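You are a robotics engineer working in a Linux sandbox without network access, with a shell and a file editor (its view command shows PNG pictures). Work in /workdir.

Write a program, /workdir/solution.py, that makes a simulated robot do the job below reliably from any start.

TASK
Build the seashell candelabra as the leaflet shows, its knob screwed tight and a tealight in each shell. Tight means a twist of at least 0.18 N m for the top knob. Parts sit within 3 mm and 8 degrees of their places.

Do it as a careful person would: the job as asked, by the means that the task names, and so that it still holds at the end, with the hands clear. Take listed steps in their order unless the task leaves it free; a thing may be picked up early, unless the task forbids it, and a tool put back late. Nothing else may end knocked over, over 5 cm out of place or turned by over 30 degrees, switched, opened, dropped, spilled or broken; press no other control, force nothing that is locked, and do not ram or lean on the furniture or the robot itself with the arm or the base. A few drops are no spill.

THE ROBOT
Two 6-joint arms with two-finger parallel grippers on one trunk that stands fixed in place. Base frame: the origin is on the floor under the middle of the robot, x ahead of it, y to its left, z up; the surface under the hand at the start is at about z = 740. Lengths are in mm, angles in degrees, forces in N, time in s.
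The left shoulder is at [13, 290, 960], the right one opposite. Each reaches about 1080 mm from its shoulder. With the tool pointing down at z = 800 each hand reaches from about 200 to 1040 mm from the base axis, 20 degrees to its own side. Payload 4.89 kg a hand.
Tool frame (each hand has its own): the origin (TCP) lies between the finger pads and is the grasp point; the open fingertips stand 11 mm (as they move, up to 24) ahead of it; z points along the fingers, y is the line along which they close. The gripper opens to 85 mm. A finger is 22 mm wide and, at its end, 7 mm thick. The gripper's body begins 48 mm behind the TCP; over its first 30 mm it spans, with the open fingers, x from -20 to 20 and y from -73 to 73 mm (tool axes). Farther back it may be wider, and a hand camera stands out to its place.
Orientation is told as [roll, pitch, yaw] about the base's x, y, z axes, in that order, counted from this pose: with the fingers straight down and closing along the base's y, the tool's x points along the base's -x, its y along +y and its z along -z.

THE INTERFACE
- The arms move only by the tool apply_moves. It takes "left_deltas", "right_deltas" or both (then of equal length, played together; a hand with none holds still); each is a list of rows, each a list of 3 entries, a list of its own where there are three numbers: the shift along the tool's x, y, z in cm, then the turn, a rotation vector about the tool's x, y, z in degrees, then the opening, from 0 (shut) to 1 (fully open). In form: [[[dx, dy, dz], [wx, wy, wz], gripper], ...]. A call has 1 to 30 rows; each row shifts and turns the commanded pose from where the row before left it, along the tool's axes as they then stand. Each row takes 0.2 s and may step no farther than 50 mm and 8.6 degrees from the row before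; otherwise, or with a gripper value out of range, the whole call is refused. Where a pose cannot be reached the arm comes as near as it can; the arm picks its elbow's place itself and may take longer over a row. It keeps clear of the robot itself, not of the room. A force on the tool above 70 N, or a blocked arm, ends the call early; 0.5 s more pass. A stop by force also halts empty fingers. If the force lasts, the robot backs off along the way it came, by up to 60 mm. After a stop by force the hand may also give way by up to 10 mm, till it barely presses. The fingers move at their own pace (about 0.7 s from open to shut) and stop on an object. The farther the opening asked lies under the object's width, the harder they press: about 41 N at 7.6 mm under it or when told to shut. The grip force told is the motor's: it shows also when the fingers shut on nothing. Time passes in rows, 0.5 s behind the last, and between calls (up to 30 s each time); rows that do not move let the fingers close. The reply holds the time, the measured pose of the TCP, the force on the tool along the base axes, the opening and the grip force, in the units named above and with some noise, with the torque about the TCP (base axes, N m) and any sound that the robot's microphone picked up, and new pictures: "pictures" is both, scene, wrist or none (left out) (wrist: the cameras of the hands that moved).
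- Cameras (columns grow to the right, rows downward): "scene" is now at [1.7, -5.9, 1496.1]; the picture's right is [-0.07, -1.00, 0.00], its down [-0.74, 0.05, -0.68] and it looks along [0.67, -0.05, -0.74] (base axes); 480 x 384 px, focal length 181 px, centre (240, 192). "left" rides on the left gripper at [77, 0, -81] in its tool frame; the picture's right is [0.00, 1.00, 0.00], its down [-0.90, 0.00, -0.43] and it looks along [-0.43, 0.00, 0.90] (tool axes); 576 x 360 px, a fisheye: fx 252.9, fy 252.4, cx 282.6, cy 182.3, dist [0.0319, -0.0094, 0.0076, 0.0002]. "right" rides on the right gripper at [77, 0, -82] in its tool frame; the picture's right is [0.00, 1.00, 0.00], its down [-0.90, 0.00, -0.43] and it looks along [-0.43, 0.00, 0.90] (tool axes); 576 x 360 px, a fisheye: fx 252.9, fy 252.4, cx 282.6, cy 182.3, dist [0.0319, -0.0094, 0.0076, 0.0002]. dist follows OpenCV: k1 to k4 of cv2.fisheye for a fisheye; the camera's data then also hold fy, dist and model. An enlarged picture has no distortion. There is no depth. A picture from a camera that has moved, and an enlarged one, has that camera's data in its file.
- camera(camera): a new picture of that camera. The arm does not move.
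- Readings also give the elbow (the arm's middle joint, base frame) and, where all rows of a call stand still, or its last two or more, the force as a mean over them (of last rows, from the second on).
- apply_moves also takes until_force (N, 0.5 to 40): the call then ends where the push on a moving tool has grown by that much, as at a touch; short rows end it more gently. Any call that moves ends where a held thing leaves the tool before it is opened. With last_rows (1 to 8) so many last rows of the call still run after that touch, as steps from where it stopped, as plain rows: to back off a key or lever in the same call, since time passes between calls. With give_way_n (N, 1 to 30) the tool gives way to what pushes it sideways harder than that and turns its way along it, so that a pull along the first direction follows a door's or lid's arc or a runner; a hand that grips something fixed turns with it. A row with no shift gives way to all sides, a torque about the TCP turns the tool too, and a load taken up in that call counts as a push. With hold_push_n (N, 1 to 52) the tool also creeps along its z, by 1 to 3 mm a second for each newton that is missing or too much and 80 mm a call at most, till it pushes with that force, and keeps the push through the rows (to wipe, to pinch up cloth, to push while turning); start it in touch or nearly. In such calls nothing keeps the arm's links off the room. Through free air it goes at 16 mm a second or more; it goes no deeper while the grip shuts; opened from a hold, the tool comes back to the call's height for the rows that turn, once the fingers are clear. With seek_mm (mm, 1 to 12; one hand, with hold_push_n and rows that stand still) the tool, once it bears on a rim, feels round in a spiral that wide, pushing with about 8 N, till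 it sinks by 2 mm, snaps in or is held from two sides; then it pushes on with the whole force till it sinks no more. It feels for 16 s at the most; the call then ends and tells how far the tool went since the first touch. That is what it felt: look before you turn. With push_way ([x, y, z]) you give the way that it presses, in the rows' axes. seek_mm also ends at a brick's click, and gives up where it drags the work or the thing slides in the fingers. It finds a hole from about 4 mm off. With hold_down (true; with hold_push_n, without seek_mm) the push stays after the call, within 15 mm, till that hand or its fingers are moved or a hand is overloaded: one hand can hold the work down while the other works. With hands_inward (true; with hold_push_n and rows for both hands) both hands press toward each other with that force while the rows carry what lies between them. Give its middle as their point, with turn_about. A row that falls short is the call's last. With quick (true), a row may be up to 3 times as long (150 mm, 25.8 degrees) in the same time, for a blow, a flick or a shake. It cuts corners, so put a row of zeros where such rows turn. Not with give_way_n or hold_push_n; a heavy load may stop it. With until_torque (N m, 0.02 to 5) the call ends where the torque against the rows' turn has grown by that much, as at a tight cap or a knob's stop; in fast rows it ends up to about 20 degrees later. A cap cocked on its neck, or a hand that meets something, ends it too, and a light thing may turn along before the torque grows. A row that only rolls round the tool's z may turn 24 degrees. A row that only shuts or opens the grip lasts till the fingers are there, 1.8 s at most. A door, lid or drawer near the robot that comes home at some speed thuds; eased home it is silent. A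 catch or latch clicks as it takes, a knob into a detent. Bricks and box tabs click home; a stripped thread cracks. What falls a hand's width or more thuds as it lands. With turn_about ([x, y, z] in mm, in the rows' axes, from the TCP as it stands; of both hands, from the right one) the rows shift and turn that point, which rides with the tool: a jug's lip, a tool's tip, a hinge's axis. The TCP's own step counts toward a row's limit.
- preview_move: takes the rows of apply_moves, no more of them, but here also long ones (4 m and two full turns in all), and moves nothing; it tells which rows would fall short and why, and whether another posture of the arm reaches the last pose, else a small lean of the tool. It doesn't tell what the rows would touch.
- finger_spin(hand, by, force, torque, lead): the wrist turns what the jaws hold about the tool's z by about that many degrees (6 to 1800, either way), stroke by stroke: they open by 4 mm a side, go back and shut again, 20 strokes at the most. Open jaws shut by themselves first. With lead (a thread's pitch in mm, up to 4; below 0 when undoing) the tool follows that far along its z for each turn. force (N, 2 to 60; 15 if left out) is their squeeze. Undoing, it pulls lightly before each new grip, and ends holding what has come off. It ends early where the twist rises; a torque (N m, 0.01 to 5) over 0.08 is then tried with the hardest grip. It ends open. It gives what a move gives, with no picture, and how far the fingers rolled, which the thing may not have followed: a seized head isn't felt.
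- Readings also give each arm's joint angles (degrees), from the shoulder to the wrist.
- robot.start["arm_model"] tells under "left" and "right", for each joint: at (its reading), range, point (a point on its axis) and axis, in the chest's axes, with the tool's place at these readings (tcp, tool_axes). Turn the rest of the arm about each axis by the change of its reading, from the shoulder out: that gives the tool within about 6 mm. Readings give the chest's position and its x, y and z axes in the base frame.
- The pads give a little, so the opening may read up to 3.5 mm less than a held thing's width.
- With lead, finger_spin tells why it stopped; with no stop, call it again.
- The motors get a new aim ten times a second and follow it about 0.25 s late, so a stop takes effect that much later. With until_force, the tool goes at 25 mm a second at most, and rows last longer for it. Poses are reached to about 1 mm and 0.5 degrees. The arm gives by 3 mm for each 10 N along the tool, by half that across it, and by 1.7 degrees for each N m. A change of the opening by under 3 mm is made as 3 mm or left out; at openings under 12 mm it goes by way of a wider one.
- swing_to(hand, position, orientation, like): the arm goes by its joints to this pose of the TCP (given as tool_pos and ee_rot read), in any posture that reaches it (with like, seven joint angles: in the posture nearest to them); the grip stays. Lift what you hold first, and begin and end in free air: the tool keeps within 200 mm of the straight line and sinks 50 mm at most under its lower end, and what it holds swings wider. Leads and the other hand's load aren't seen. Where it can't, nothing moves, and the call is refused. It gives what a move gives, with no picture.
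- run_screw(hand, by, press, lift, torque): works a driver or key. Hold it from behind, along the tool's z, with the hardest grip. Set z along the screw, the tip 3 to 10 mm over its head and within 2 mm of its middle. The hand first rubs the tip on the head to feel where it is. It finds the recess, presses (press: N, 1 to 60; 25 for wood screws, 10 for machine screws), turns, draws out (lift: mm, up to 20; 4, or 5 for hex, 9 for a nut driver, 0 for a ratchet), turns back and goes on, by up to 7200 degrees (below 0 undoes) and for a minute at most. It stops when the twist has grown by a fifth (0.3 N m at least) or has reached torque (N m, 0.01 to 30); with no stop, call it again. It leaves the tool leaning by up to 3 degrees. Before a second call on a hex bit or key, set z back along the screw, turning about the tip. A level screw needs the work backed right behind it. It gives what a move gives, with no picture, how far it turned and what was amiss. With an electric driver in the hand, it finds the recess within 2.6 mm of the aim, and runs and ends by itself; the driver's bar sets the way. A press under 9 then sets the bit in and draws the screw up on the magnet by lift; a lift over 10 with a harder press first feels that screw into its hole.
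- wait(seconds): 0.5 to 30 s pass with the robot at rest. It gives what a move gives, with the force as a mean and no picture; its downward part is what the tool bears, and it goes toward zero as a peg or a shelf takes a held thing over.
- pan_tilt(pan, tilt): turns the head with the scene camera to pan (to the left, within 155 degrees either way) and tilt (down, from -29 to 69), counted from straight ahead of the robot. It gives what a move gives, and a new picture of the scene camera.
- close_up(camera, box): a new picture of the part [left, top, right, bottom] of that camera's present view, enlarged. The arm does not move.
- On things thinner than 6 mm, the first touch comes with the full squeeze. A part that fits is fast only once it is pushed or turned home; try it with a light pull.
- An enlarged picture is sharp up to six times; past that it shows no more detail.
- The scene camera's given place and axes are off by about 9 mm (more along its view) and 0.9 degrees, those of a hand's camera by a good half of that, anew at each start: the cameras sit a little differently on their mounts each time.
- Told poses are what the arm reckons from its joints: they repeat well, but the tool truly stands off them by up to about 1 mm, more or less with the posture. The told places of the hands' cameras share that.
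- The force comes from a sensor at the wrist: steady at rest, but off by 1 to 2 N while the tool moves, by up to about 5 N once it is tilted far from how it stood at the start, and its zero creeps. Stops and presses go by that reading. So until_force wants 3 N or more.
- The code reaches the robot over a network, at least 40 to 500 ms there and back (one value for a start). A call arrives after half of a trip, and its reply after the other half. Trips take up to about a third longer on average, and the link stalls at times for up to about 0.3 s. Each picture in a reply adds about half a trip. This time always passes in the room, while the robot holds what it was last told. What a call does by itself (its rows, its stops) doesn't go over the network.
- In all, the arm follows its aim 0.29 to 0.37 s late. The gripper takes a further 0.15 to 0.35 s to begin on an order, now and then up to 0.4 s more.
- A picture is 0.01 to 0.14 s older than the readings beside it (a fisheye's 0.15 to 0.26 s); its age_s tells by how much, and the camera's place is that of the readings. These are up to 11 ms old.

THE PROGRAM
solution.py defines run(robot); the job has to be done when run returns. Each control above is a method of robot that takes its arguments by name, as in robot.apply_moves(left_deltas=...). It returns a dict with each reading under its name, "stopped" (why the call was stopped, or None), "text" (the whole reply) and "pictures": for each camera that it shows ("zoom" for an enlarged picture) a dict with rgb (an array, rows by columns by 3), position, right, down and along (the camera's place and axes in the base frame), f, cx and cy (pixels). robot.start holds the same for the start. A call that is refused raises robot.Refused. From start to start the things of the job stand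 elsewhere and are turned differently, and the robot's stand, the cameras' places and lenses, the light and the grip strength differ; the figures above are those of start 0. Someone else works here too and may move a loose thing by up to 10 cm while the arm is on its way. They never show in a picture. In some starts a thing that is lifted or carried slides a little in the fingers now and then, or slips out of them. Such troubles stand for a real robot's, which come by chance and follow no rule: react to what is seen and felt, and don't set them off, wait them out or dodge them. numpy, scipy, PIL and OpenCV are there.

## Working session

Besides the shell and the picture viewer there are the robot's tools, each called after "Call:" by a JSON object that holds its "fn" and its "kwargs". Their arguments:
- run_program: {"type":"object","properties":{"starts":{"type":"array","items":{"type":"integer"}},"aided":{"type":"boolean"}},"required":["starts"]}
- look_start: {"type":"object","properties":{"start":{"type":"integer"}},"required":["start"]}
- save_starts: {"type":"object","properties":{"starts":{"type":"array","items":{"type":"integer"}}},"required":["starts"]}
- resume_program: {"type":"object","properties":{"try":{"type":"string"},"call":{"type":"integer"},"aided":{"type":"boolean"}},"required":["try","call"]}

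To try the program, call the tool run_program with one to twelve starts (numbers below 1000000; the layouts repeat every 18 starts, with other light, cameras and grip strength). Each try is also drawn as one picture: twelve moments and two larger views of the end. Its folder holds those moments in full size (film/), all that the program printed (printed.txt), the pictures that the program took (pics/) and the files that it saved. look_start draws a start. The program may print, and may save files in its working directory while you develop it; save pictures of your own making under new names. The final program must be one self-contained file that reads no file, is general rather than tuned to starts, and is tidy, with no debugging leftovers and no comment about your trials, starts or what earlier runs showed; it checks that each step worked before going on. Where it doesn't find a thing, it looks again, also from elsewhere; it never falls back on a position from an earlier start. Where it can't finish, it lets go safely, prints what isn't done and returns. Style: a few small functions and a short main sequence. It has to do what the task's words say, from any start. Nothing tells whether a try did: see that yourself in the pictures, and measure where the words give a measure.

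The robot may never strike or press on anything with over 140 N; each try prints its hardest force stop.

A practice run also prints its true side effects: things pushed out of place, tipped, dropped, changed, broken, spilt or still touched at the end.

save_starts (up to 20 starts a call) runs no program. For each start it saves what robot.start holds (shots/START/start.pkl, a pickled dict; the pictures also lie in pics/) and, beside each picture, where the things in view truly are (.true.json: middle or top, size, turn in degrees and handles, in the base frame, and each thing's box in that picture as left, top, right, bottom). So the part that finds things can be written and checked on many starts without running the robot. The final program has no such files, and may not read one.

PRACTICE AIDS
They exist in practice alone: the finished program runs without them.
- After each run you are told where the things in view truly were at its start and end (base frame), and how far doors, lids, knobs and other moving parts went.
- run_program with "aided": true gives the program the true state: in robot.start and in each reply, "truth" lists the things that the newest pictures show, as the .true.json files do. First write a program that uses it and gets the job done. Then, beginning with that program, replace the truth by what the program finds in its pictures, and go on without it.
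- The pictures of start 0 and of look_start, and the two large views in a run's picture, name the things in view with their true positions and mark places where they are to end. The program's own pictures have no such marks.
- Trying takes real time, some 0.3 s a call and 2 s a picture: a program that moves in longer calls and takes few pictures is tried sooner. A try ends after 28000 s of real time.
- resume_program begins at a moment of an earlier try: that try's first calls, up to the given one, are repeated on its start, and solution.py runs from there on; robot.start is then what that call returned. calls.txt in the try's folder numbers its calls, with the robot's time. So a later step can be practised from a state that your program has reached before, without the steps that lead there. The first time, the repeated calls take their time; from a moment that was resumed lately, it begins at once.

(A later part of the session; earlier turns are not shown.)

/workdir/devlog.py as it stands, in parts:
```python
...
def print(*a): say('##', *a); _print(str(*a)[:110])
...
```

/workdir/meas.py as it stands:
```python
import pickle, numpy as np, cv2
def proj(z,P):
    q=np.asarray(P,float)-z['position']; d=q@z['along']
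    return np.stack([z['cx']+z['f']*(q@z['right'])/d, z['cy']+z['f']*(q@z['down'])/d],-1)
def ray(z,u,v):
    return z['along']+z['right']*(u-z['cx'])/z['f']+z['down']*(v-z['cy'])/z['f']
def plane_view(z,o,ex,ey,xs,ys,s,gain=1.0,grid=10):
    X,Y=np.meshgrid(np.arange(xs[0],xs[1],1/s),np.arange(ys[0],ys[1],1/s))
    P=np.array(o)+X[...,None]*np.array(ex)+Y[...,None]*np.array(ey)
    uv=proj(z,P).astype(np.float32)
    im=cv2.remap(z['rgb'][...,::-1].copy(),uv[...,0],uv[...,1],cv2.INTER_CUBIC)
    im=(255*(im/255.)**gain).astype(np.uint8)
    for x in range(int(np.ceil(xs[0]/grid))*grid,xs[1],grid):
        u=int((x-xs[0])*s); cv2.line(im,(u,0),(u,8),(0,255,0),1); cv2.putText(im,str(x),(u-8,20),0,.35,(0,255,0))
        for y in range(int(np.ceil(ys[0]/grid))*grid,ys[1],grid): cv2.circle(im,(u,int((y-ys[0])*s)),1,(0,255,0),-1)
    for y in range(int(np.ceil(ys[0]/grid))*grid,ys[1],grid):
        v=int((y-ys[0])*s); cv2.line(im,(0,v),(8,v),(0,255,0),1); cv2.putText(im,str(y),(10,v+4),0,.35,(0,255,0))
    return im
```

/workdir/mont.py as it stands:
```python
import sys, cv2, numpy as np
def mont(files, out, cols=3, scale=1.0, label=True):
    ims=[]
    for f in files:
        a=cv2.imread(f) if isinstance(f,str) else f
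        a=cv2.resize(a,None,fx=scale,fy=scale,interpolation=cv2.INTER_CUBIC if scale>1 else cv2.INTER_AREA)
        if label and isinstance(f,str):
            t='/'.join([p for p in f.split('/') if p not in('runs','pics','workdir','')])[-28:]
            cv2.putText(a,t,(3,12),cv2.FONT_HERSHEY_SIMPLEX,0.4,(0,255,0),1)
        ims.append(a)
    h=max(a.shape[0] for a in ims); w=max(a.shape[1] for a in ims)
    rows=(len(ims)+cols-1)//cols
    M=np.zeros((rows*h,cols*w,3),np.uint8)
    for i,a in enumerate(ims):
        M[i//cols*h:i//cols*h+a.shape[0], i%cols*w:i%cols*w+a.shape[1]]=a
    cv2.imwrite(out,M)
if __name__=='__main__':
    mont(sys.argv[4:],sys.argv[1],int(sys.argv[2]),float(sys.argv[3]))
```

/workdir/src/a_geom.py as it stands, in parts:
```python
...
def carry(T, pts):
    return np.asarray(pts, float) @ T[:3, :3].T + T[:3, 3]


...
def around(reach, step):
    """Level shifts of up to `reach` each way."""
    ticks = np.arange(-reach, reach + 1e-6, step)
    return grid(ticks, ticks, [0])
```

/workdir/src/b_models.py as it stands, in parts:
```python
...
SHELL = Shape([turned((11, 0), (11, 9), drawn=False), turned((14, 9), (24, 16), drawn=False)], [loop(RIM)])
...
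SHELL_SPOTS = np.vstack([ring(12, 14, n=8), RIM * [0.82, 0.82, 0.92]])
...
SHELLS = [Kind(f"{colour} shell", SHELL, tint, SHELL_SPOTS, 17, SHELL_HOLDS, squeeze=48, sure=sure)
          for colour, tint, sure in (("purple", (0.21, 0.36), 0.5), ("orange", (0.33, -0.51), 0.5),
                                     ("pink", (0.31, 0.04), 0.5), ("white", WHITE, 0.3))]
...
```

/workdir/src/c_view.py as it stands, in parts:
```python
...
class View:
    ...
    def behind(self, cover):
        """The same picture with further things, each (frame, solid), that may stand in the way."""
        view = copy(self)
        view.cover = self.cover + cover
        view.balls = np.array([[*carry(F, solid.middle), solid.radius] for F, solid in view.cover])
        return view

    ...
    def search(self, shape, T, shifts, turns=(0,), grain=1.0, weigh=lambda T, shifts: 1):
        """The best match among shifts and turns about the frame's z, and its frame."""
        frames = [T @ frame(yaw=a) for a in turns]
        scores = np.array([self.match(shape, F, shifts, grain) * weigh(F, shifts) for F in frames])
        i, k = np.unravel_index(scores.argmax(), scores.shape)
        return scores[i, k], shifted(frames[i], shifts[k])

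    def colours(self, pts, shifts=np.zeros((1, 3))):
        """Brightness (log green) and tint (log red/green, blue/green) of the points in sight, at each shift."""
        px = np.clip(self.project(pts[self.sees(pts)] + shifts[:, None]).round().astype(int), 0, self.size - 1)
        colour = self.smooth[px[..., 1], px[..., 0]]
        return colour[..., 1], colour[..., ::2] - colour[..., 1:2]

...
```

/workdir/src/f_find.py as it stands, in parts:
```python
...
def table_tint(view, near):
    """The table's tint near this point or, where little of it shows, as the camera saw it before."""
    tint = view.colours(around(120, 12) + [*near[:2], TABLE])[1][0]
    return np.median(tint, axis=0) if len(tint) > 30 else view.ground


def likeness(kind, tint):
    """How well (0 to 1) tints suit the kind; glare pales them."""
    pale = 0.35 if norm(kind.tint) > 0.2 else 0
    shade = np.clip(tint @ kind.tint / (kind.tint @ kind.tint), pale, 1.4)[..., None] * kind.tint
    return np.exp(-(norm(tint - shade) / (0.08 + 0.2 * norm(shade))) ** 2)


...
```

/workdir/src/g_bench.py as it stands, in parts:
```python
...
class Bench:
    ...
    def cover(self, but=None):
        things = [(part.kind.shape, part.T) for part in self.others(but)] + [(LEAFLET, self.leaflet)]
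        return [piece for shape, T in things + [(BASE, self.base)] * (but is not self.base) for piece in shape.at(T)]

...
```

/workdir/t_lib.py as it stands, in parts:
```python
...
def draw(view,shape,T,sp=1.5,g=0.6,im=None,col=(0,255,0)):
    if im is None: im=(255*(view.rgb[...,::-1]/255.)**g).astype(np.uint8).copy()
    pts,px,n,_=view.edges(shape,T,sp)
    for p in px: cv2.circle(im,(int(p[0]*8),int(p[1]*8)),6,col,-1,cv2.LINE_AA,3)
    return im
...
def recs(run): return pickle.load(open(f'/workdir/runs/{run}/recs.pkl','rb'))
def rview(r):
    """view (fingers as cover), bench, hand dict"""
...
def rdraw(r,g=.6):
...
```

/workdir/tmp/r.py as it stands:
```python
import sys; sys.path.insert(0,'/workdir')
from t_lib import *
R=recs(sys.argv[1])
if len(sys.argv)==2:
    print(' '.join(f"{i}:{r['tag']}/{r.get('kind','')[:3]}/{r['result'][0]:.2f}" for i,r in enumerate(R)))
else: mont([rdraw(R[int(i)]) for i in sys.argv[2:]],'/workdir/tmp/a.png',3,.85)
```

Call:
{"fn": "run_program", "kwargs": {"starts": [109,110,112,113,114,115,117,119,122,123,124,125], "aided": true}}

```text
start 109: the program ran to its end; ended at 982 s after 351 calls; force stops 0; side effects: none; picture: runs/019_start109/film.png
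truly, at the start (base frame, mm): candelabra base middle [678.0, -26.0, 826.0], turned -177.0 degrees; spacer bead middle [736.0, 147.0, 750.0], turned -111.0 degrees; driftwood arm middle [417.0, 314.0, 751.0], turned 8.0 degrees; shell dish middle [460.0, -233.0, 750.0], turned -78.0 degrees; tealight middle [754.0, -375.0, 748.0], turned 78.0 degrees; spacer bead middle [528.0, 341.0, 750.0], turned -11.0 degrees; driftwood arm middle [584.0, 225.0, 751.0], turned 174.0 degrees; shell dish middle [862.0, -301.0, 750.0], turned -24.0 degrees; tealight middle [603.0, -440.0, 748.0], turned -90.0 degrees; spacer bead middle [514.0, 143.0, 750.0], turned 158.0 degrees; driftwood arm middle [759.0, 348.0, 751.0], turned 110.0 degrees; shell dish middle [589.0, -287.0, 750.0], turned -48.0 degrees; tealight middle [728.0, -178.0, 748.0], turned -99.0 degrees; spacer bead middle [713.0, 448.0, 750.0], turned 21.0 degrees; driftwood arm middle [928.0, 336.0, 751.0], turned 41.0 degrees; shell dish middle [509.0, -51.0, 750.0], turned 163.0 degrees
truly, at the end (base frame, mm): candelabra base middle [678.0, -26.0, 826.0], turned -177.0 degrees; spacer bead middle [678.0, -26.0, 877.0], turned -108.0 degrees; driftwood arm middle [720.0, -24.0, 863.0], turned 3.0 degrees; shell dish middle [591.0, -30.0, 807.0], turned -177.0 degrees; tealight middle [594.0, -30.0, 818.0], turned 82.0 degrees; spacer bead middle [678.0, -26.0, 842.0], turned 82.0 degrees; driftwood arm middle [636.0, -28.0, 793.0], turned -177.0 degrees; shell dish middle [682.0, -113.0, 842.0], turned -87.0 degrees; tealight middle [681.0, -110.0, 853.0], turned -12.0 degrees; spacer bead middle [678.0, -27.0, 772.0], turned 161.0 degrees; driftwood arm middle [680.0, -68.0, 828.0], turned -88.0 degrees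; shell dish middle [764.0, -21.0, 877.0], turned 3.0 degrees; tealight middle [761.0, -21.0, 888.0], turned 128.0 degrees; spacer bead middle [678.0, -26.0, 807.0], turned 7.0 degrees; driftwood arm middle [676.0, 16.0, 898.0], turned 92.0 degrees; shell dish middle [674.0, 61.0, 912.0], turned 93.0 degrees
fitting the purple shell: the fingers did not close on it
The candelabra is built.

start 110: the program ran to its end; ended at 948 s after 328 calls; force stops 0; side effects: none; picture: runs/019_start110/film.png
truly, at the start (base frame, mm): candelabra base middle [553.0, -87.0, 826.0], turned -96.0 degrees; spacer bead middle [590.0, 208.0, 750.0], turned 94.0 degrees; driftwood arm middle [465.0, 92.0, 751.0], turned 53.0 degrees; shell dish middle [637.0, -400.0, 750.0], turned 136.0 degrees; tealight middle [881.0, -480.0, 748.0], turned 44.0 degrees; spacer bead middle [836.0, 116.0, 750.0], turned -128.0 degrees; driftwood arm middle [600.0, 85.0, 751.0], turned -84.0 degrees; shell dish middle [730.0, -76.0, 750.0], turned -141.0 degrees; tealight middle [469.0, -483.0, 748.0], turned 151.0 degrees; spacer bead middle [425.0, 227.0, 750.0], turned 13.0 degrees; driftwood arm middle [710.0, 145.0, 751.0], turned 90.0 degrees; shell dish middle [766.0, -398.0, 750.0], turned -148.0 degrees; tealight middle [671.0, -186.0, 748.0], turned -96.0 degrees; spacer bead middle [635.0, 365.0, 750.0], turned -27.0 degrees; driftwood arm middle [936.0, 229.0, 751.0], turned -51.0 degrees; shell dish middle [747.0, -189.0, 750.0], turned 180.0 degrees
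truly, at the end (base frame, mm): candelabra base middle [553.0, -87.0, 826.0], turned -96.0 degrees; spacer bead middle [552.0, -88.0, 877.0], turned 132.0 degrees; driftwood arm middle [549.0, -129.0, 828.0], turned -96.0 degrees; shell dish middle [466.0, -79.0, 807.0], turned 174.0 degrees; tealight middle [469.0, -80.0, 818.0], turned 37.0 degrees; spacer bead middle [553.0, -87.0, 842.0], turned -25.0 degrees; driftwood arm middle [594.0, -91.0, 863.0], turned -5.0 degrees; shell dish middle [544.0, -174.0, 842.0], turned -95.0 degrees; tealight middle [544.0, -172.0, 853.0], turned -139.0 degrees; spacer bead middle [553.0, -87.0, 772.0], turned 7.0 degrees; driftwood arm middle [511.0, -83.0, 793.0], turned 174.0 degrees; shell dish middle [639.0, -95.0, 877.0], turned -6.0 degrees; tealight middle [561.0, -4.0, 923.0], turned 6.0 degrees; spacer bead middle [552.0, -87.0, 807.0], turned -49.0 degrees; driftwood arm middle [557.0, -46.0, 898.0], turned 84.0 degrees; shell dish middle [562.0, -1.0, 912.0], turned 87.0 degrees
fitting the arm: it does not lie where it was seen
The candelabra is built.

start 112: the program ran to its end; ended at 983 s after 362 calls; force stops 0; side effects: none; picture: runs/019_start112/film.png
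truly, at the start (base frame, mm): candelabra base middle [616.0, -110.0, 826.0], turned -90.0 degrees; spacer bead middle [405.0, 199.0, 750.0], turned 142.0 degrees; driftwood arm middle [398.0, -99.0, 751.0], turned -128.0 degrees; shell dish middle [708.0, -236.0, 750.0], turned -106.0 degrees; tealight middle [765.0, -450.0, 748.0], turned -126.0 degrees; spacer bead middle [496.0, 333.0, 750.0], turned 52.0 degrees; driftwood arm middle [582.0, 61.0, 751.0], turned 71.0 degrees; shell dish middle [524.0, -399.0, 750.0], turned -154.0 degrees; tealight middle [559.0, -299.0, 748.0], turned 97.0 degrees; spacer bead middle [712.0, 7.0, 750.0], turned -172.0 degrees; driftwood arm middle [837.0, 186.0, 751.0], turned 148.0 degrees; shell dish middle [645.0, -383.0, 750.0], turned 18.0 degrees; tealight middle [724.0, -335.0, 748.0], turned 88.0 degrees; spacer bead middle [451.0, 138.0, 750.0], turned -15.0 degrees; driftwood arm middle [778.0, 327.0, 751.0], turned 17.0 degrees; shell dish middle [601.0, -507.0, 750.0], turned 42.0 degrees
truly, at the end (base frame, mm): candelabra base middle [616.0, -110.0, 826.0], turned -90.0 degrees; spacer bead middle [616.0, -110.0, 807.0], turned 141.0 degrees; driftwood arm middle [616.0, -152.0, 828.0], turned -90.0 degrees; shell dish middle [529.0, -111.0, 807.0], turned 178.0 degrees; tealight middle [616.0, -195.0, 853.0], turned -51.0 degrees; spacer bead middle [616.0, -111.0, 772.0], turned 52.0 degrees; driftwood arm middle [616.0, -68.0, 898.0], turned 90.0 degrees; shell dish middle [617.0, -198.0, 842.0], turned -90.0 degrees; tealight middle [699.0, -110.0, 888.0], turned 82.0 degrees; spacer bead middle [616.0, -110.0, 877.0], turned 158.0 degrees; driftwood arm middle [574.0, -110.0, 793.0], turned -180.0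 degrees; shell dish middle [702.0, -110.0, 877.0], turned -1.0 degrees; tealight middle [531.0, -111.0, 818.0], turned 86.0 degrees; spacer bead middle [616.0, -109.0, 842.0], turned 61.0 degrees; driftwood arm middle [658.0, -110.0, 863.0], turned 0.0 degrees; shell dish middle [616.0, -24.0, 912.0], turned 89.0 degrees
fitting the arm: the fingers did not close on it
The candelabra is built.

start 113: the program ran to its end; ended at 1101 s after 345 calls; force stops 0; side effects: none; picture: runs/019_start113/film.png
truly, at the start (base frame, mm): candelabra base middle [835.0, 29.0, 826.0], turned -6.0 degrees; spacer bead middle [867.0, 167.0, 750.0], turned -118.0 degrees; driftwood arm middle [655.0, 192.0, 751.0], turned 158.0 degrees; shell dish middle [921.0, -167.0, 750.0], turned -73.0 degrees; tealight middle [771.0, -408.0, 748.0], turned 63.0 degrees; spacer bead middle [636.0, -45.0, 750.0], turned 149.0 degrees; driftwood arm middle [811.0, 262.0, 751.0], turned -157.0 degrees; shell dish middle [883.0, -286.0, 750.0], turned 2.0 degrees; tealight middle [690.0, -396.0, 748.0], turned -54.0 degrees; spacer bead middle [748.0, 366.0, 750.0], turned 51.0 degrees; driftwood arm middle [869.0, 405.0, 751.0], turned 160.0 degrees; shell dish middle [653.0, -144.0, 750.0], turned -85.0 degrees; tealight middle [692.0, -487.0, 748.0], turned 49.0 degrees; spacer bead middle [1018.0, 385.0, 750.0], turned -5.0 degrees; driftwood arm middle [1008.0, 225.0, 751.0], turned -134.0 degrees; shell dish middle [705.0, -258.0, 750.0], turned -58.0 degrees
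truly, at the end (base frame, mm): candelabra base middle [835.0, 29.0, 826.0], turned -6.0 degrees; spacer bead middle [834.0, 29.0, 877.0], turned -125.0 degrees; driftwood arm middle [793.0, 33.0, 793.0], turned 174.0 degrees; shell dish middle [749.0, 38.0, 807.0], turned 174.0 degrees; tealight middle [827.0, -55.0, 853.0], turned 133.0 degrees; spacer bead middle [836.0, 29.0, 807.0], turned 140.0 degrees; driftwood arm middle [877.0, 25.0, 863.0], turned -6.0 degrees; shell dish middle [826.0, -57.0, 842.0], turned -96.0 degrees; tealight middle [751.0, 38.0, 818.0], turned -59.0 degrees; spacer bead middle [834.0, 29.0, 772.0], turned 44.0 degrees; driftwood arm middle [831.0, -12.0, 828.0], turned -96.0 degrees; shell dish middle [921.0, 20.0, 877.0], turned -6.0 degrees; tealight middle [918.0, 20.0, 888.0], turned 88.0 degrees; spacer bead middle [835.0, 30.0, 842.0], turned -12.0 degrees; driftwood arm middle [839.0, 71.0, 898.0], turned 84.0 degrees; shell dish middle [844.0, 116.0, 912.0], turned 81.0 degrees
fitting the bead: the fingers did not close on it
The candelabra is built.

start 114: the program ran to its end; ended at 948 s after 311 calls; force stops 0; side effects: none; picture: runs/019_start114/film.png
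truly, at the start (base frame, mm): candelabra base middle [635.0, -25.0, 826.0], turned -96.0 degrees; spacer bead middle [834.0, 212.0, 750.0], turned 7.0 degrees; driftwood arm middle [652.0, 314.0, 751.0], turned 58.0 degrees; shell dish middle [550.0, -221.0, 750.0], turned 88.0 degrees; tealight middle [694.0, -519.0, 748.0], turned 90.0 degrees; spacer bead middle [736.0, 295.0, 750.0], turned 122.0 degrees; driftwood arm middle [1043.0, 362.0, 751.0], turned -1.0 degrees; shell dish middle [803.0, -321.0, 750.0], turned 146.0 degrees; tealight middle [705.0, -184.0, 748.0], turned -22.0 degrees; spacer bead middle [802.0, 295.0, 750.0], turned 74.0 degrees; driftwood arm middle [600.0, 200.0, 751.0], turned 167.0 degrees; shell dish middle [642.0, -421.0, 750.0], turned 8.0 degrees; tealight middle [789.0, -479.0, 748.0], turned 169.0 degrees; spacer bead middle [572.0, 265.0, 750.0], turned 121.0 degrees; driftwood arm middle [805.0, 69.0, 751.0], turned 77.0 degrees; shell dish middle [837.0, -220.0, 750.0], turned -12.0 degrees
truly, at the end (base frame, mm): candelabra base middle [635.0, -25.0, 826.0], turned -96.0 degrees; driftwood arm middle [677.0, -29.0, 863.0], turned -6.0 degrees; shell dish middle [549.0, -15.0, 807.0], turned 174.0 degrees; tealight middle [719.0, -33.0, 888.0], turned 114.0 degrees; spacer bead middle [636.0, -24.0, 842.0], turned -156.0 degrees; driftwood arm middle [640.0, 17.0, 898.0], turned 83.0 degrees; shell dish middle [626.0, -111.0, 842.0], turned -96.0 degrees; tealight middle [551.0, -15.0, 818.0], turned -28.0 degrees; spacer bead middle [635.0, -25.0, 877.0], turned 68.0 degrees; driftwood arm middle [594.0, -20.0, 793.0], turned 174.0 degrees; shell dish middle [722.0, -33.0, 877.0], turned -6.0 degrees; tealight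 middle [626.0, -109.0, 853.0], turned -92.0 degrees; spacer bead middle [635.0, -25.0, 807.0], turned 114.0 degrees; driftwood arm middle [631.0, -66.0, 828.0], turned -96.0 degrees; shell dish middle [645.0, 61.0, 912.0], turned 83.0 degrees; tealight middle [643.0, 60.0, 923.0], turned -83.0 degrees
The candelabra is built.

start 115: the program ran to its end; ended at 1041 s after 377 calls; force stops 0; side effects: none; picture: runs/019_start115/film.png
truly, at the start (base frame, mm): candelabra base middle [394.0, -36.0, 826.0], turned 91.0 degrees; spacer bead middle [601.0, 203.0, 750.0], turned -52.0 degrees; driftwood arm middle [705.0, 203.0, 751.0], turned 63.0 degrees; shell dish middle [408.0, -179.0, 750.0], turned -100.0 degrees; tealight middle [869.0, -455.0, 748.0], turned 82.0 degrees; spacer bead middle [731.0, 401.0, 750.0], turned -39.0 degrees; driftwood arm middle [560.0, 331.0, 751.0], turned 140.0 degrees; shell dish middle [729.0, -410.0, 750.0], turned 175.0 degrees; tealight middle [549.0, -474.0, 748.0], turned -152.0 degrees; spacer bead middle [627.0, 88.0, 750.0], turned 46.0 degrees; driftwood arm middle [669.0, -104.0, 751.0], turned -47.0 degrees; shell dish middle [915.0, -334.0, 750.0], turned -179.0 degrees; tealight middle [559.0, -240.0, 748.0], turned -170.0 degrees; spacer bead middle [523.0, 119.0, 750.0], turned -109.0 degrees; driftwood arm middle [724.0, 326.0, 751.0], turned -11.0 degrees; shell dish middle [435.0, -313.0, 750.0], turned 154.0 degrees
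truly, at the end (base frame, mm): candelabra base middle [394.0, -35.0, 826.0], turned 91.0 degrees; spacer bead middle [394.0, -36.0, 842.0], turned 23.0 degrees; driftwood arm middle [394.0, -77.0, 828.0], turned -90.0 degrees; shell dish middle [307.0, -37.0, 807.0], turned -178.0 degrees; tealight middle [477.0, -34.0, 888.0], turned 113.0 degrees; spacer bead middle [394.0, -36.0, 877.0], turned -56.0 degrees; driftwood arm middle [352.0, -36.0, 793.0], turned -180.0 degrees; shell dish middle [395.0, -122.0, 842.0], turned -89.0 degrees; tealight middle [393.0, 49.0, 923.0], turned -16.0 degrees; spacer bead middle [393.0, -36.0, 772.0], turned 46.0 degrees; driftwood arm middle [394.0, 6.0, 898.0], turned 90.0 degrees; shell dish middle [481.0, -35.0, 877.0], turned 1.0 degrees; tealight middle [394.0, -120.0, 853.0], turned -94.0 degrees; spacer bead middle [395.0, -36.0, 807.0], turned -108.0 degrees; driftwood arm middle [436.0, -35.0, 863.0], turned 0.0 degrees; shell dish middle [393.0, 52.0, 912.0], turned 90.0 degrees
fitting the bead: the fingers did not close on it
The candelabra is built.

start 117: the program ran to its end; ended at 939 s after 328 calls; force stops 0; side effects: none; picture: runs/019_start117/film.png
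truly, at the start (base frame, mm): candelabra base middle [654.0, -16.0, 826.0], turned 176.0 degrees; spacer bead middle [664.0, 379.0, 750.0], turned 32.0 degrees; driftwood arm middle [416.0, 190.0, 751.0], turned 79.0 degrees; shell dish middle [723.0, -186.0, 750.0], turned -16.0 degrees; tealight middle [495.0, -148.0, 748.0], turned -9.0 degrees; spacer bead middle [598.0, 296.0, 750.0], turned -68.0 degrees; driftwood arm middle [552.0, 201.0, 751.0], turned 91.0 degrees; shell dish middle [469.0, 74.0, 750.0], turned 173.0 degrees; tealight middle [616.0, -424.0, 748.0], turned 132.0 degrees; spacer bead middle [538.0, 108.0, 750.0], turned 163.0 degrees; driftwood arm middle [843.0, 285.0, 751.0], turned 112.0 degrees; shell dish middle [449.0, -320.0, 750.0], turned -151.0 degrees; tealight middle [611.0, -338.0, 748.0], turned -106.0 degrees; spacer bead middle [714.0, 206.0, 750.0], turned -131.0 degrees; driftwood arm middle [744.0, 118.0, 751.0], turned -22.0 degrees; shell dish middle [470.0, -18.0, 750.0], turned -130.0 degrees
truly, at the end (base frame, mm): candelabra base middle [653.0, -16.0, 826.0], turned 176.0 degrees; spacer bead middle [654.0, -16.0, 772.0], turned 28.0 degrees; driftwood arm middle [656.0, 25.0, 898.0], turned 86.0 degrees; shell dish middle [566.0, -11.0, 807.0], turned 176.0 degrees; tealight middle [737.0, -22.0, 888.0], turned -27.0 degrees; spacer bead middle [654.0, -17.0, 807.0], turned -85.0 degrees; driftwood arm middle [651.0, -58.0, 828.0], turned -94.0 degrees; shell dish middle [648.0, -103.0, 842.0], turned -93.0 degrees; tealight middle [660.0, 68.0, 923.0], turned 160.0 degrees; spacer bead middle [654.0, -16.0, 842.0], turned -127.0 degrees; driftwood arm middle [612.0, -14.0, 793.0], turned 177.0 degrees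; shell dish middle [740.0, -23.0, 877.0], turned -4.0 degrees; tealight middle [649.0, -101.0, 853.0], turned -34.0 degrees; spacer bead middle [653.0, -16.0, 877.0], turned -137.0 degrees; driftwood arm middle [695.0, -19.0, 863.0], turned -4.0 degrees; shell dish middle [659.0, 70.0, 912.0], turned 87.0 degrees
The candelabra is built.

start 119: the program ran to its end; ended at 1133 s after 443 calls; force stops 0; side effects: none; picture: runs/019_start119/film.png
truly, at the start (base frame, mm): candelabra base middle [790.0, 54.0, 826.0], turned -23.0 degrees; spacer bead middle [558.0, 295.0, 750.0], turned -11.0 degrees; driftwood arm middle [997.0, 294.0, 751.0], turned -97.0 degrees; shell dish middle [864.0, -115.0, 750.0], turned -67.0 degrees; tealight middle [703.0, -386.0, 748.0], turned 123.0 degrees; spacer bead middle [631.0, 354.0, 750.0], turned -174.0 degrees; driftwood arm middle [709.0, 284.0, 751.0], turned -159.0 degrees; shell dish middle [487.0, -263.0, 750.0], turned 63.0 degrees; tealight middle [788.0, -227.0, 748.0], turned 139.0 degrees; spacer bead middle [751.0, 209.0, 750.0], turned -151.0 degrees; driftwood arm middle [869.0, 255.0, 751.0], turned -82.0 degrees; shell dish middle [502.0, -79.0, 750.0], turned -163.0 degrees; tealight middle [701.0, -220.0, 748.0], turned -32.0 degrees; spacer bead middle [793.0, 367.0, 750.0], turned 30.0 degrees; driftwood arm middle [627.0, 136.0, 751.0], turned -123.0 degrees; shell dish middle [680.0, -98.0, 750.0], turned 78.0 degrees
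truly, at the end (base frame, mm): candelabra base middle [790.0, 54.0, 826.0], turned -23.0 degrees; spacer bead middle [790.0, 54.0, 842.0], turned 54.0 degrees; driftwood arm middle [806.0, 93.0, 898.0], turned 66.0 degrees; shell dish middle [864.0, -115.0, 750.0], turned -67.0 degrees; tealight middle [703.0, -386.0, 748.0], turned 123.0 degrees; spacer bead middle [791.0, 54.0, 772.0], turned 163.0 degrees; driftwood arm middle [752.0, 71.0, 793.0], turned 157.0 degrees; shell dish middle [487.0, -263.0, 750.0], turned 63.0 degrees; tealight middle [788.0, -227.0, 748.0], turned 139.0 degrees; spacer bead middle [790.0, 54.0, 877.0], turned 136.0 degrees; driftwood arm middle [829.0, 37.0, 863.0], turned -24.0 degrees; shell dish middle [502.0, -79.0, 750.0], turned -163.0 degrees; tealight middle [701.0, -220.0, 748.0], turned -32.0 degrees; spacer bead middle [791.0, 54.0, 807.0], turned -8.0 degrees; driftwood arm middle [774.0, 16.0, 828.0], turned -114.0 degrees; shell dish middle [680.0, -98.0, 750.0], turned 78.0 degrees
fitting the bead: the fingers did not close on it
fitting the knob: it did not come tight, 4 mm over its seat: the twist at the wrist rose to the torque asked f
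fitting the knob: no knob can be reached
fitting the knob: no knob can be reached
fitting the knob: no knob can be reached
fitting the knob: no knob can be reached
fitting the knob: no knob can be reached
fitting the knob: no knob can be reached
fitting the knob failed. Not fitted: knob, purple shell, orange shell, pink shell, white shell, tealight, teal

start 122: the program ran to its end; ended at 970 s after 334 calls; force stops 0; side effects: none; picture: runs/019_start122/film.png
truly, at the start (base frame, mm): candelabra base middle [783.0, -1.0, 826.0], turned -91.0 degrees; spacer bead middle [737.0, 235.0, 750.0], turned 50.0 degrees; driftwood arm middle [931.0, 383.0, 751.0], turned -3.0 degrees; shell dish middle [799.0, -153.0, 750.0], turned 20.0 degrees; tealight middle [545.0, -223.0, 748.0], turned -106.0 degrees; spacer bead middle [695.0, 298.0, 750.0], turned 50.0 degrees; driftwood arm middle [564.0, 134.0, 751.0], turned 159.0 degrees; shell dish middle [538.0, -20.0, 750.0], turned -134.0 degrees; tealight middle [666.0, -103.0, 748.0], turned 135.0 degrees; spacer bead middle [547.0, 258.0, 750.0], turned 147.0 degrees; driftwood arm middle [709.0, 393.0, 751.0], turned 42.0 degrees; shell dish middle [963.0, -314.0, 750.0], turned 116.0 degrees; tealight middle [871.0, -366.0, 748.0], turned -66.0 degrees; spacer bead middle [857.0, 290.0, 750.0], turned 21.0 degrees; driftwood arm middle [933.0, 489.0, 751.0], turned 15.0 degrees; shell dish middle [735.0, -337.0, 750.0], turned -98.0 degrees
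truly, at the end (base frame, mm): candelabra base middle [783.0, -1.0, 826.0], turned -91.0 degrees; spacer bead middle [783.0, -1.0, 877.0], turned 47.0 degrees; driftwood arm middle [825.0, -1.0, 863.0], turned 0.0 degrees; shell dish middle [697.0, 0.0, 807.0], turned 179.0 degrees; tealight middle [783.0, -86.0, 853.0], turned -33.0 degrees; spacer bead middle [783.0, 0.0, 842.0], turned 124.0 degrees; driftwood arm middle [741.0, -1.0, 793.0], turned 179.0 degrees; shell dish middle [781.0, -88.0, 842.0], turned -91.0 degrees; tealight middle [866.0, -1.0, 888.0], turned 149.0 degrees; spacer bead middle [783.0, -1.0, 772.0], turned 145.0 degrees; driftwood arm middle [782.0, -43.0, 828.0], turned -91.0 degrees; shell dish middle [870.0, -1.0, 877.0], turned 0.0 degrees; tealight middle [699.0, 0.0, 818.0], turned -67.0 degrees; driftwood arm middle [783.0, 41.0, 898.0], turned 89.0 degrees; shell dish middle [784.0, 86.0, 912.0], turned 89.0 degrees; tealight middle [784.0, 83.0, 923.0], turned -113.0 degrees
The candelabra is built.

start 123: the program ran to its end; ended at 995 s after 366 calls; force stops 0; side effects: none; picture: runs/019_start123/film.png
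truly, at the start (base frame, mm): candelabra base middle [582.0, -100.0, 826.0], turned 81.0 degrees; spacer bead middle [836.0, 296.0, 750.0], turned 20.0 degrees; driftwood arm middle [709.0, 43.0, 751.0], turned -13.0 degrees; shell dish middle [788.0, -41.0, 750.0], turned 88.0 degrees; tealight middle [725.0, -308.0, 748.0], turned -23.0 degrees; spacer bead middle [878.0, 493.0, 750.0], turned -13.0 degrees; driftwood arm middle [740.0, 243.0, 751.0], turned 14.0 degrees; shell dish middle [633.0, -270.0, 750.0], turned -163.0 degrees; tealight middle [681.0, -384.0, 748.0], turned -141.0 degrees; spacer bead middle [438.0, 93.0, 750.0], turned -104.0 degrees; driftwood arm middle [704.0, 379.0, 751.0], turned -113.0 degrees; shell dish middle [803.0, -164.0, 750.0], turned -11.0 degrees; tealight middle [774.0, -463.0, 748.0], turned 152.0 degrees; spacer bead middle [833.0, 365.0, 750.0], turned 1.0 degrees; driftwood arm middle [934.0, 272.0, 751.0], turned 52.0 degrees; shell dish middle [504.0, -454.0, 750.0], turned -26.0 degrees
truly, at the end (base frame, mm): candelabra base middle [582.0, -100.0, 826.0], turned 81.0 degrees; spacer bead middle [583.0, -100.0, 842.0], turned 85.0 degrees; driftwood arm middle [624.0, -107.0, 863.0], turned -9.0 degrees; shell dish middle [496.0, -87.0, 807.0], turned 172.0 degrees; tealight middle [569.0, -185.0, 853.0], turned 43.0 degrees; spacer bead middle [582.0, -100.0, 877.0], turned -56.0 degrees; driftwood arm middle [576.0, -142.0, 828.0], turned -99.0 degrees; shell dish middle [569.0, -186.0, 842.0], turned -99.0 degrees; tealight middle [665.0, -113.0, 888.0], turned -165.0 degrees; spacer bead middle [583.0, -101.0, 772.0], turned -113.0 degrees; driftwood arm middle [541.0, -94.0, 793.0], turned 171.0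 degrees; shell dish middle [669.0, -114.0, 877.0], turned -8.0 degrees; tealight middle [595.0, -17.0, 923.0], turned -80.0 degrees; spacer bead middle [582.0, -100.0, 807.0], turned 6.0 degrees; driftwood arm middle [589.0, -59.0, 898.0], turned 81.0 degrees; shell dish middle [595.0, -14.0, 912.0], turned 82.0 degrees
fitting the knob: the fingers did not close on it
fitting the white shell: the right hand was stopped on its way up: stopped in row 6 (right hand): the held thi
The candelabra is built.

start 124: the program ran to its end; ended at 950 s after 319 calls; force stops 0; side effects: none; picture: runs/019_start124/film.png
truly, at the start (base frame, mm): candelabra base middle [462.0, -15.0, 826.0], turned 108.0 degrees; spacer bead middle [659.0, 395.0, 750.0], turned -21.0 degrees; driftwood arm middle [656.0, 150.0, 751.0], turned 8.0 degrees; shell dish middle [372.0, -191.0, 750.0], turned -123.0 degrees; tealight middle [535.0, -404.0, 748.0], turned -33.0 degrees; spacer bead middle [593.0, 207.0, 750.0], turned -172.0 degrees; driftwood arm middle [490.0, 435.0, 751.0], turned 34.0 degrees; shell dish middle [469.0, -201.0, 750.0], turned -10.0 degrees; tealight middle [677.0, -153.0, 748.0], turned 159.0 degrees; spacer bead middle [857.0, 267.0, 750.0], turned -47.0 degrees; driftwood arm middle [720.0, 303.0, 751.0], turned -131.0 degrees; shell dish middle [630.0, -285.0, 750.0], turned -120.0 degrees; tealight middle [725.0, -461.0, 748.0], turned 86.0 degrees; spacer bead middle [626.0, 95.0, 750.0], turned -1.0 degrees; driftwood arm middle [471.0, 143.0, 751.0], turned -145.0 degrees; shell dish middle [725.0, -378.0, 750.0], turned -151.0 degrees
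truly, at the end (base frame, mm): candelabra base middle [462.0, -15.0, 826.0], turned 108.0 degrees; spacer bead middle [461.0, -15.0, 772.0], turned -3.0 degrees; driftwood arm middle [449.0, 25.0, 898.0], turned 108.0 degrees; shell dish middle [379.0, -41.0, 807.0], turned -161.0 degrees; tealight middle [541.0, 12.0, 888.0], turned -45.0 degrees; spacer bead middle [462.0, -15.0, 807.0], turned -139.0 degrees; driftwood arm middle [502.0, -2.0, 863.0], turned 18.0 degrees; shell dish middle [488.0, -98.0, 842.0], turned -71.0 degrees; tealight middle [380.0, -41.0, 818.0], turned 178.0 degrees; spacer bead middle [462.0, -14.0, 842.0], turned -59.0 degrees; driftwood arm middle [475.0, -55.0, 828.0], turned -72.0 degrees; shell dish middle [544.0, 12.0, 877.0], turned 18.0 degrees; tealight middle [434.0, 66.0, 923.0], turned 164.0 degrees; spacer bead middle [461.0, -15.0, 877.0], turned 91.0 degrees; driftwood arm middle [422.0, -27.0, 793.0], turned -162.0 degrees; shell dish middle [435.0, 68.0, 912.0], turned 108.0 degrees
The candelabra is built.

start 125: the program ran to its end; ended at 1063 s after 356 calls; force stops 0; side effects: none; picture: runs/019_start125/film.png
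truly, at the start (base frame, mm): candelabra base middle [744.0, -27.0, 826.0], turned -83.0 degrees; spacer bead middle [838.0, 410.0, 750.0], turned 113.0 degrees; driftwood arm middle [690.0, 167.0, 751.0], turned -21.0 degrees; shell dish middle [553.0, -235.0, 750.0], turned 170.0 degrees; tealight middle [674.0, -380.0, 748.0], turned 44.0 degrees; spacer bead middle [644.0, 465.0, 750.0], turned 109.0 degrees; driftwood arm middle [444.0, 103.0, 751.0], turned -133.0 degrees; shell dish middle [761.0, -359.0, 750.0], turned 131.0 degrees; tealight middle [463.0, -260.0, 748.0], turned 125.0 degrees; spacer bead middle [911.0, 301.0, 750.0], turned -159.0 degrees; driftwood arm middle [582.0, 264.0, 751.0], turned -6.0 degrees; shell dish middle [899.0, -323.0, 750.0], turned 61.0 degrees; tealight middle [625.0, -245.0, 748.0], turned -23.0 degrees; spacer bead middle [734.0, 275.0, 750.0], turned 126.0 degrees; driftwood arm middle [584.0, 42.0, 751.0], turned 167.0 degrees; shell dish middle [593.0, -34.0, 750.0], turned -84.0 degrees
truly, at the end (base frame, mm): candelabra base middle [744.0, -27.0, 826.0], turned -83.0 degrees; spacer bead middle [745.0, -27.0, 772.0], turned 120.0 degrees; driftwood arm middle [786.0, -22.0, 863.0], turned 7.0 degrees; shell dish middle [658.0, -39.0, 807.0], turned -172.0 degrees; tealight middle [674.0, -380.0, 748.0], turned 44.0 degrees; spacer bead middle [744.0, -27.0, 877.0], turned 115.0 degrees; driftwood arm middle [703.0, -33.0, 793.0], turned -173.0 degrees; shell dish middle [756.0, -113.0, 842.0], turned -83.0 degrees; tealight middle [463.0, -260.0, 748.0], turned 125.0 degrees; spacer bead middle [745.0, -27.0, 807.0], turned -153.0 degrees; driftwood arm middle [750.0, -68.0, 828.0], turned -83.0 degrees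; shell dish middle [831.0, -16.0, 877.0], turned 7.0 degrees; tealight middle [625.0, -245.0, 748.0], turned -23.0 degrees; spacer bead middle [745.0, -27.0, 842.0], turned -137.0 degrees; driftwood arm middle [739.0, 14.0, 898.0], turned 97.0 degrees; shell dish middle [593.0, -34.0, 750.0], turned -84.0 degrees
fitting the white shell: it does not lie where it was seen
fitting the white shell: it lies out of reach
fitting the white shell: it does not lie where it was seen
fitting the white shell: it lies out of reach
fitting the white shell: it does not lie where it was seen
fitting the white shell: it does not lie where it was seen
fitting the white shell: it does not lie where it was seen
fitting the white shell failed. Not fitted: white shell, tealight, tealight, tealight, tealight.
```

```bash
cd /workdir
grep -A22 "step 8" runs/019_start119/log.txt | head -30 | cut -c1-250; for d in runs/019_*; do echo $d $(grep "knob at" $d/log.txt | cut -c12-) $(grep -c finger_spin $d/calls.txt); done; grep -A60 "step 11" runs/019_start125/log.txt | cut -c1-200 | tail -42; grep survey runs/019_*/log.txt | grep -v '\[\]'
```

```text
[ 469| 692] step 8 knob at [856.5 443.2] left (0, 0) tilt 0 cost 0.0 
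[ 474| 696]   locate knob 0.78 d [ 0.  -0.1  0. ] 0.0 
[ 484| 704]   took, opening 29.6
[ 490| 712]   load 0.72>0.70  d [-0.2 -0.   0.8] pitch -0.0 
[ 490| 712]   base 0.67 d [0.5 0.3] 0.1 | err [0.4 0.6 0. ] yaw -0 tilt 0
[ 496| 721]   ease side [ 0.2 -0.2] -0.2[-1,0,-1]!
[ 564| 898]    ! finger_spin None 1080.0
[ 629|1019]    ! finger_spin None 900.0
[ 665|1080]    ! finger_spin the twist at the wrist rose to the torque asked for 227.0
[ 665|1080]   knob at 165.59890995808553
[ 668|1082] ## fitting the knob: it did not come tight, 4 mm over its seat: the twist at the wrist rose to the torque asked for
[ 672|1089]   base 0.66 d [ 3.5 -0.1] -0.2 | err [-0.2 -0.1  0. ] yaw -0 tilt 0
[ 672|1098] survey: missing ['knob']
[ 745|1157] ## fitting the knob: no knob can be reached
[ 748|1163]   base 0.65 d [-0.5 -0.2] -0.0 | err [-0.2 -0.3  0. ] yaw -0 tilt 0
[ 748|1173] survey: missing ['knob']
[ 822|1233] ## fitting the knob: no knob can be reached
[ 824|1240]   base 0.65 d [-0.5 -0.2] 0.0 | err [-0.1 -0.3  0. ] yaw -0 tilt 0
[ 824|1250] survey: missing ['knob']
[ 898|1311] ## fitting the knob: no knob can be reached
[ 901|1318]   base 0.65 d [-0.5 -0.2] -0.0 | err [-0.2 -0.3  0. ] yaw -0 tilt 0
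[ 901|1328] survey: missing ['knob']
[ 976|1387] ## fitting the knob: no knob can be reached
runs/019_start109 step 8 knob at [637. 128.6] left (0, 300) tilt 0 cost 2.0 knob at 163.19929633061622 3
runs/019_start110 step 8 knob at [586.9 268.8] left (0, 0) tilt 0 cost 0.0 knob at 163.51059358763155 3
runs/019_start112 step 8 knob at [707.7 191.9] left (0, 0) tilt 0 cost 0.0 knob at 164.4015295275417 3
runs/019_start113 step 8 knob at [ 815.5 -257.7] right (0, 0) tilt 0 cost 0.0 restage [ 540. -160.] knob at -0.09708581731501909 step 8 knob at [ 540. -160.] left (0, 0) tilt 0 cost 0.0 knob at 164.70439519250874 3
runs/019_start114 step 8 knob at [955.7 251.9] left (0, 0) tilt 0 cost 2.5 knob at 162.30200937458903 3
runs/019_start115 step 8 knob at [593.3 5.5] left (0, 0) tilt 0 cost 0.0 knob at 164.20614684455745 3
runs/019_start117 step 8 knob at [769.9 -10. ] left (0, 45) tilt -35 cost 11.5 restage [580. 160.] knob at 0.07687680794606422 step 8 knob at [580. 160.] left (0, 30) tilt 0 cost 0.0 knob at 164.90274925622487 3
runs/019_start119 step 8 knob at [856.5 443.2] left (0, 0) tilt 0 cost 0.0 knob at 165.59890995808553 3
runs/019_start122 step 8 knob at [704.8 137.6] left (0, 330) tilt 0 cost 0.2 knob at 163.69740300833928 3
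runs/019_start123 step 8 knob at [ 731. -193.8] right (0, 0) tilt 0 cost 0.0 step 8 knob at [ 792.6 -268. ] right (0, 0) tilt 0 cost 0.0 knob at 164.60044236292197 3
runs/019_start124 step 8 knob at [538. 312.2] left (0, 0) tilt 0 cost 0.0 knob at 163.1053425420913 3
runs/019_start125 step 8 knob at [799.3 234.7] left (0, 0) tilt 0 cost 0.0 knob at 163.10019238373025 3
[ 755|1171]   locate pink shell 0.79 d [-0.1 -0.1  0. ] -0.1 | err [ 1.3 -0.6  0. ] yaw -0 tilt 0
[ 767|1181]   took, opening 56.0
[ 770|1186]   load 0.70>0.66  d [0.  0.  0.4] pitch 0.0 | err [ 0.8 -0.1  0.6] yaw -0 tilt 1
[ 770|1186]   locate arm 0.61 d [ 0.8 -0.   0. ] 0.0 | err [ 1.3 -0.1  0. ] yaw 0 tilt 0
[ 777|1196]   ease side [-0.2 -0.1] -0.5[0,0,2]!
[ 781|1201]   locate pink shell 0.73 d [-0.5 -0.1  0. ] -0.7 | err [ 0.2 -0.4  0. ] yaw -0 tilt 0
[ 791|1209]   locate white shell 0.24 d [-12.3  11.7   0. ] 48.7 | err [-14.1  11.1   0. ] yaw -47 tilt 0
[ 791|1209] ## fitting the white shell: it does not lie where it was seen
[ 797|1218]   base 0.65 d [ 1.7 -1.7] 0.2 | err [ 0.6 -0.3  0. ] yaw 1 tilt 0
[ 797|1228] survey: missing []
[ 797|1228] ## fitting the white shell: it lies out of reach
[ 797|1237]   base 0.65 d [ 1.7 -1.8] -0.0 | err [ 0.6 -0.3  0. ] yaw 1 tilt 0
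[ 797|1246] survey: missing ['white shell']
[ 821|1252]   locate white shell 0.17 d [8.3 0.2 0. ] -0.7 | err [-89.6  75.4  35. ] yaw 90 tilt 0
[ 821|1252]   NOT SEATED
[ 864|1288]   locate white shell 0.21 d [-12.9  13.3   0. ] 120.2 | err [-11.8  12.9   0. ] yaw 144 tilt 0
[ 864|1288] ## fitting the white shell: it does not lie where it was seen
[ 870|1297]   base 0.65 d [ 1.7 -1.8] 0.0 | err [ 0.6 -0.3  0. ] yaw 1 tilt 0
[ 870|1306] survey: missing ['white shell']
[ 885|1313]   locate white shell 0.18 d [6.7 5.4 0. ] 8.4 | err [-91.5  80.6  35. ] yaw 99 tilt 0
[ 885|1313]   NOT SEATED
[ 907|1332] ## fitting the white shell: it lies out of reach
[ 914|1342]   base 0.65 d [ 1.7 -1.8] -0.0 | err [ 0.6 -0.3  0. ] yaw 1 tilt 0
[ 914|1352] survey: missing ['white shell']
[ 930|1359]   locate white shell 0.17 d [6.5 5.4 0. ] 4.9 | err [-91.6  80.6  35. ] yaw 95 tilt 0
[ 930|1359]   NOT SEATED
[ 952|1377]   locate white shell 0.20 d [-12.1   3.2   0. ] 59.6 | err [ 145.3 -189.3  -92. ] yaw -97 tilt 0
[ 952|1377] ## fitting the white shell: it does not lie where it was seen
[ 958|1387]   base 0.65 d [ 1.7 -1.8] 0.0 | err [ 0.6 -0.3  0. ] yaw 1 tilt 0
[ 958|1397] survey: missing ['white shell']
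[ 974|1403]   locate white shell 0.17 d [6.7 6.1 0. ] 7.0 | err [-91.5  81.3  35. ] yaw 98 tilt 0
[ 974|1403]   NOT SEATED
[ 988|1416]   locate white shell 0.16 d [  6.  -11.3   0. ] -79.6 | err [ 168.2 -201.3  -92. ] yaw 123 tilt 0
[ 988|1416] ## fitting the white shell: it does not lie where it was seen
[ 997|1427]   base 0.65 d [ 1.7 -1.8] -0.0 | err [ 0.6 -0.3  0. ] yaw 1 tilt 0
[ 997|1439] survey: missing ['white shell']
[1014|1446]   locate white shell 0.17 d [7.1 6.5 0. ] 9.7 | err [-91.2  81.7  35. ] yaw 100 tilt 0
[1014|1446]   NOT SEATED
[1057|1482]   locate white shell 0.22 d [-12.1  10.9   0. ] -72.1 | err [-14.8  10.5   0. ] yaw -48 tilt 0
[1057|1482] ## fitting the white shell: it does not lie where it was seen
[1057|1482] ## fitting the white shell failed. Not fitted: white shell, tealight, tealight, tealight, tealight.
[1063|1486] END built 12
runs/019_start119/log.txt:[ 672|1098] survey: missing ['knob']
runs/019_start119/log.txt:[ 748|1173] survey: missing ['knob']
runs/019_start119/log.txt:[ 824|1250] survey: missing ['knob']
runs/019_start119/log.txt:[ 901|1328] survey: missing ['knob']
runs/019_start119/log.txt:[ 979|1403] survey: missing ['knob']
runs/019_start119/log.txt:[1056|1477] survey: missing ['knob']
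runs/019_start125/log.txt:[ 797|1246] survey: missing ['white shell']
runs/019_start125/log.txt:[ 870|1306] survey: missing ['white shell']
runs/019_start125/log.txt:[ 914|1352] survey: missing ['white shell']
runs/019_start125/log.txt:[ 958|1397] survey: missing ['white shell']
runs/019_start125/log.txt:[ 997|1439] survey: missing ['white shell']
```

```bash
cd /workdir && grep -B8 -A8 "##.*white" runs/019_start123/log.txt | cut -c1-250; grep -B4 -A6 "##" runs/019_start110/log.txt | cut -c1-200 | head -30; grep -h "ease" runs/019_*/log.txt | awk '{print NF}' | sort -n | uniq -c | tr '\n' ';'
```

```text
[ 774|1229]   load 0.74>0.75 SLID d [ 0.8 -0.1 -0.3] pitch -1.5 | err [ 1.1 -0.2  0.4] yaw -1 tilt 1
[ 774|1229]   locate arm 0.67 d [ 0.6 -1.3  0. ] 0.0 | err [ 0.6 -1.2  0. ] yaw 1 tilt 0
[ 780|1237]   ease side [0. 0.] -0.3!
[ 784|1242]   locate pink shell 0.80 d [-0.4  0.2  0. ] 1.0 | err [-0.5 -0.5  0. ] yaw 1 tilt 0
[ 787|1245]   locate white shell 0.69 d [-2.6 -0.4  0. ] 24.5 | err [ 0.1 -0.1  0. ] yaw 1 tilt 0
[ 787|1246] step 12 white shell at [ 502.  -453.1] right (0, 0) tilt 30 cost 1.7 
[ 794|1251]   locate white shell 0.54 d [-0.7 -0.1  0. ] 0.5 | err [-0.6 -0.1  0. ] yaw 1 tilt 0
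[ 804|1259]    ! apply_moves stopped in row 6 (right hand): the held thing left the tool; the commanded pose is now the measured one 
[ 804|1259] ## fitting the white shell: the right hand was stopped on its way up: stopped in row 6 (right hand): the held thing left the tool; the commanded pose is now the measured one
[ 807|1266]   base 0.69 d [-4.3  0.3] 0.3 | err [-0.2 -0.6  0. ] yaw 1 tilt 0
[ 807|1275] survey: missing []
[ 820|1282]   locate white shell 0.71 d [-5.4  1.6  0. ] 176.4 | err [0.2 0.2 0. ] yaw 0 tilt 0
[ 820|1283] step 12 white shell at [ 493.1 -467.9] left (0, 0) tilt 40 cost 2.5 
[ 836|1295]   locate white shell 0.61 d [-0.1  0.3  0. ] -0.7 | err [0.1 0.4 0. ] yaw -0 tilt 0
[ 846|1304]   took, opening 56.4
[ 856|1317]   load 0.72>0.74 SLID d [ 0.2  1.5 -0.2] pitch 0.0 | err [0.4 1.  0.5] yaw -0 tilt 1
[ 856|1317]   locate arm 0.58 d [ 1.4 -0.2  0. ] -0.0 | err [0.2 0.3 0. ] yaw 1 tilt 0
[ 206| 385]   ease side [-0.9  0.8] 93.2 3.6[3,0,1] 2.7 0.1!
[ 211| 390]   locate bead 0.69 d [-0.7  0.2  0. ] 0.0 | err [ 0.8 -0.1  0. ] yaw -47 tilt 1
[ 211| 391] step 3 arm at [599.9  83.8] left (-7, 180) tilt 20 cost 1.6 
[ 218| 397]   locate arm 0.10 d [-12.5   8.6   0. ] 8.3 | err [ 53.5 -38.6   0. ] yaw 12 tilt 0
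[ 218| 397] ## fitting the arm: it does not lie where it was seen
[ 223| 403]   base 0.72 d [-1.2  1.8] 0.2 | err [-0.2 -0.4  0. ] yaw 1 tilt 0
[ 223| 424] survey: missing []
[ 223| 424] step 3 arm at [464.9  91.8] left (-7, 180) tilt 20 cost 1.9 
[ 248| 439]   locate arm 0.72 d [0.8 0.7 0. ] 0.4 | err [0.8 0.4 0. ] yaw -1 tilt 0
[ 258| 448]   took, opening 15.9
[ 266| 458]   load 0.70>0.71 SLID d [-0.1 -0.8  0.4] pitch 0.3 | err [-0.  -0.8  0.2] yaw 1 tilt 0
--
[ 933|1413]   load 0.61>0.64  d [ 0.4  1.1 -1. ] pitch -2.8 | err [ 0.4  0.8 -0. ] yaw 95 tilt 0
[ 933|1413]   locate white shell 0.82 d [-0.2  0.3  0. ] 2.4 | err [-0.2  0.6  0. ] yaw -0 tilt 0
[ 940|1422]   ease side [ 0.3 -0.2] 0.2[0,0,1]!
[ 944|1427]   locate tealight 0.60 d [-0.  0.  0.] 0.0 | err [0.7 1.3 0. ] yaw 81 tilt 0
[ 944|1427] ## The candelabra is built.
[ 948|1430] END built 17
      5 6;     34 7;     31 8;     11 9;     36 10;     32 11;     21 12;     12 13;      6 14;      2 15;      3 16;      2 17;      1 18;      1 19;      1 43;
```

```bash
cd /workdir && python3 tmp/r.py 019_start125 | tr ' ' '\n' | grep whi | tr '\n' ' '; python3 - <<'E'
from t_lib import *
R=recs('019_start125')
I=[i for i,r in enumerate(R) if r.get('kind')=='white shell' and r['reach']==12]
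ims=[]
for i in I[:3]:
    r=R[i]; v,b,h=rview(r); im=rdraw(r,1); im=draw(v.behind(b.cover(r['T'])),SHELL,r['T'],1.5,im=im,col=(255,0,0)); ims.append(im)
    v=v.behind(b.cover(r['T'])); g=table_tint(v,r['T'][:3,3]); l,t=v.colours(carry(r['T'],SHELL_SPOTS)); print(i,g,np.median(t[0],axis=0)-g,likeness(SHELLS[3],t-g).mean(), v.search(SHELL,r['T'],around(5,1),range(0,360,4),.8)[0])
mont(ims,'tmp/a.png',3,.85)
E
for d in runs/01[789]_*; do grep -h finger_spin $d/log.txt $d/printed.txt 2>/dev/null | awk '{s+=$NF} END{printf "%d ", s}'; done
```

```text
54:locate/whi/0.24 57:locate/whi/0.17 58:locate/whi/0.21 60:locate/whi/0.18 62:locate/whi/0.17 63:locate/whi/0.20 65:locate/whi/0.17 66:locate/whi/0.16 68:locate/whi/0.17 69:locate/whi/0.22 54 [ 0.05 -0.09] [ 0.02 -0.04] 0.9640807058428879 0.26277938
58 [ 0.05 -0.09] [ 0.02 -0.04] 0.97203807077654 0.28968644
63 [ 0.08 -0.12] [ 0.01 -0.01] 0.9826644407147571 0.22485982
2183 2207 2172 2181 2208 2243 2198 2194 2378 2194 2172 0 2193 2191 2208 0 2208 2204 2205 2187 2173 2191 2172 2207 2194 2191 2194 2184 
```

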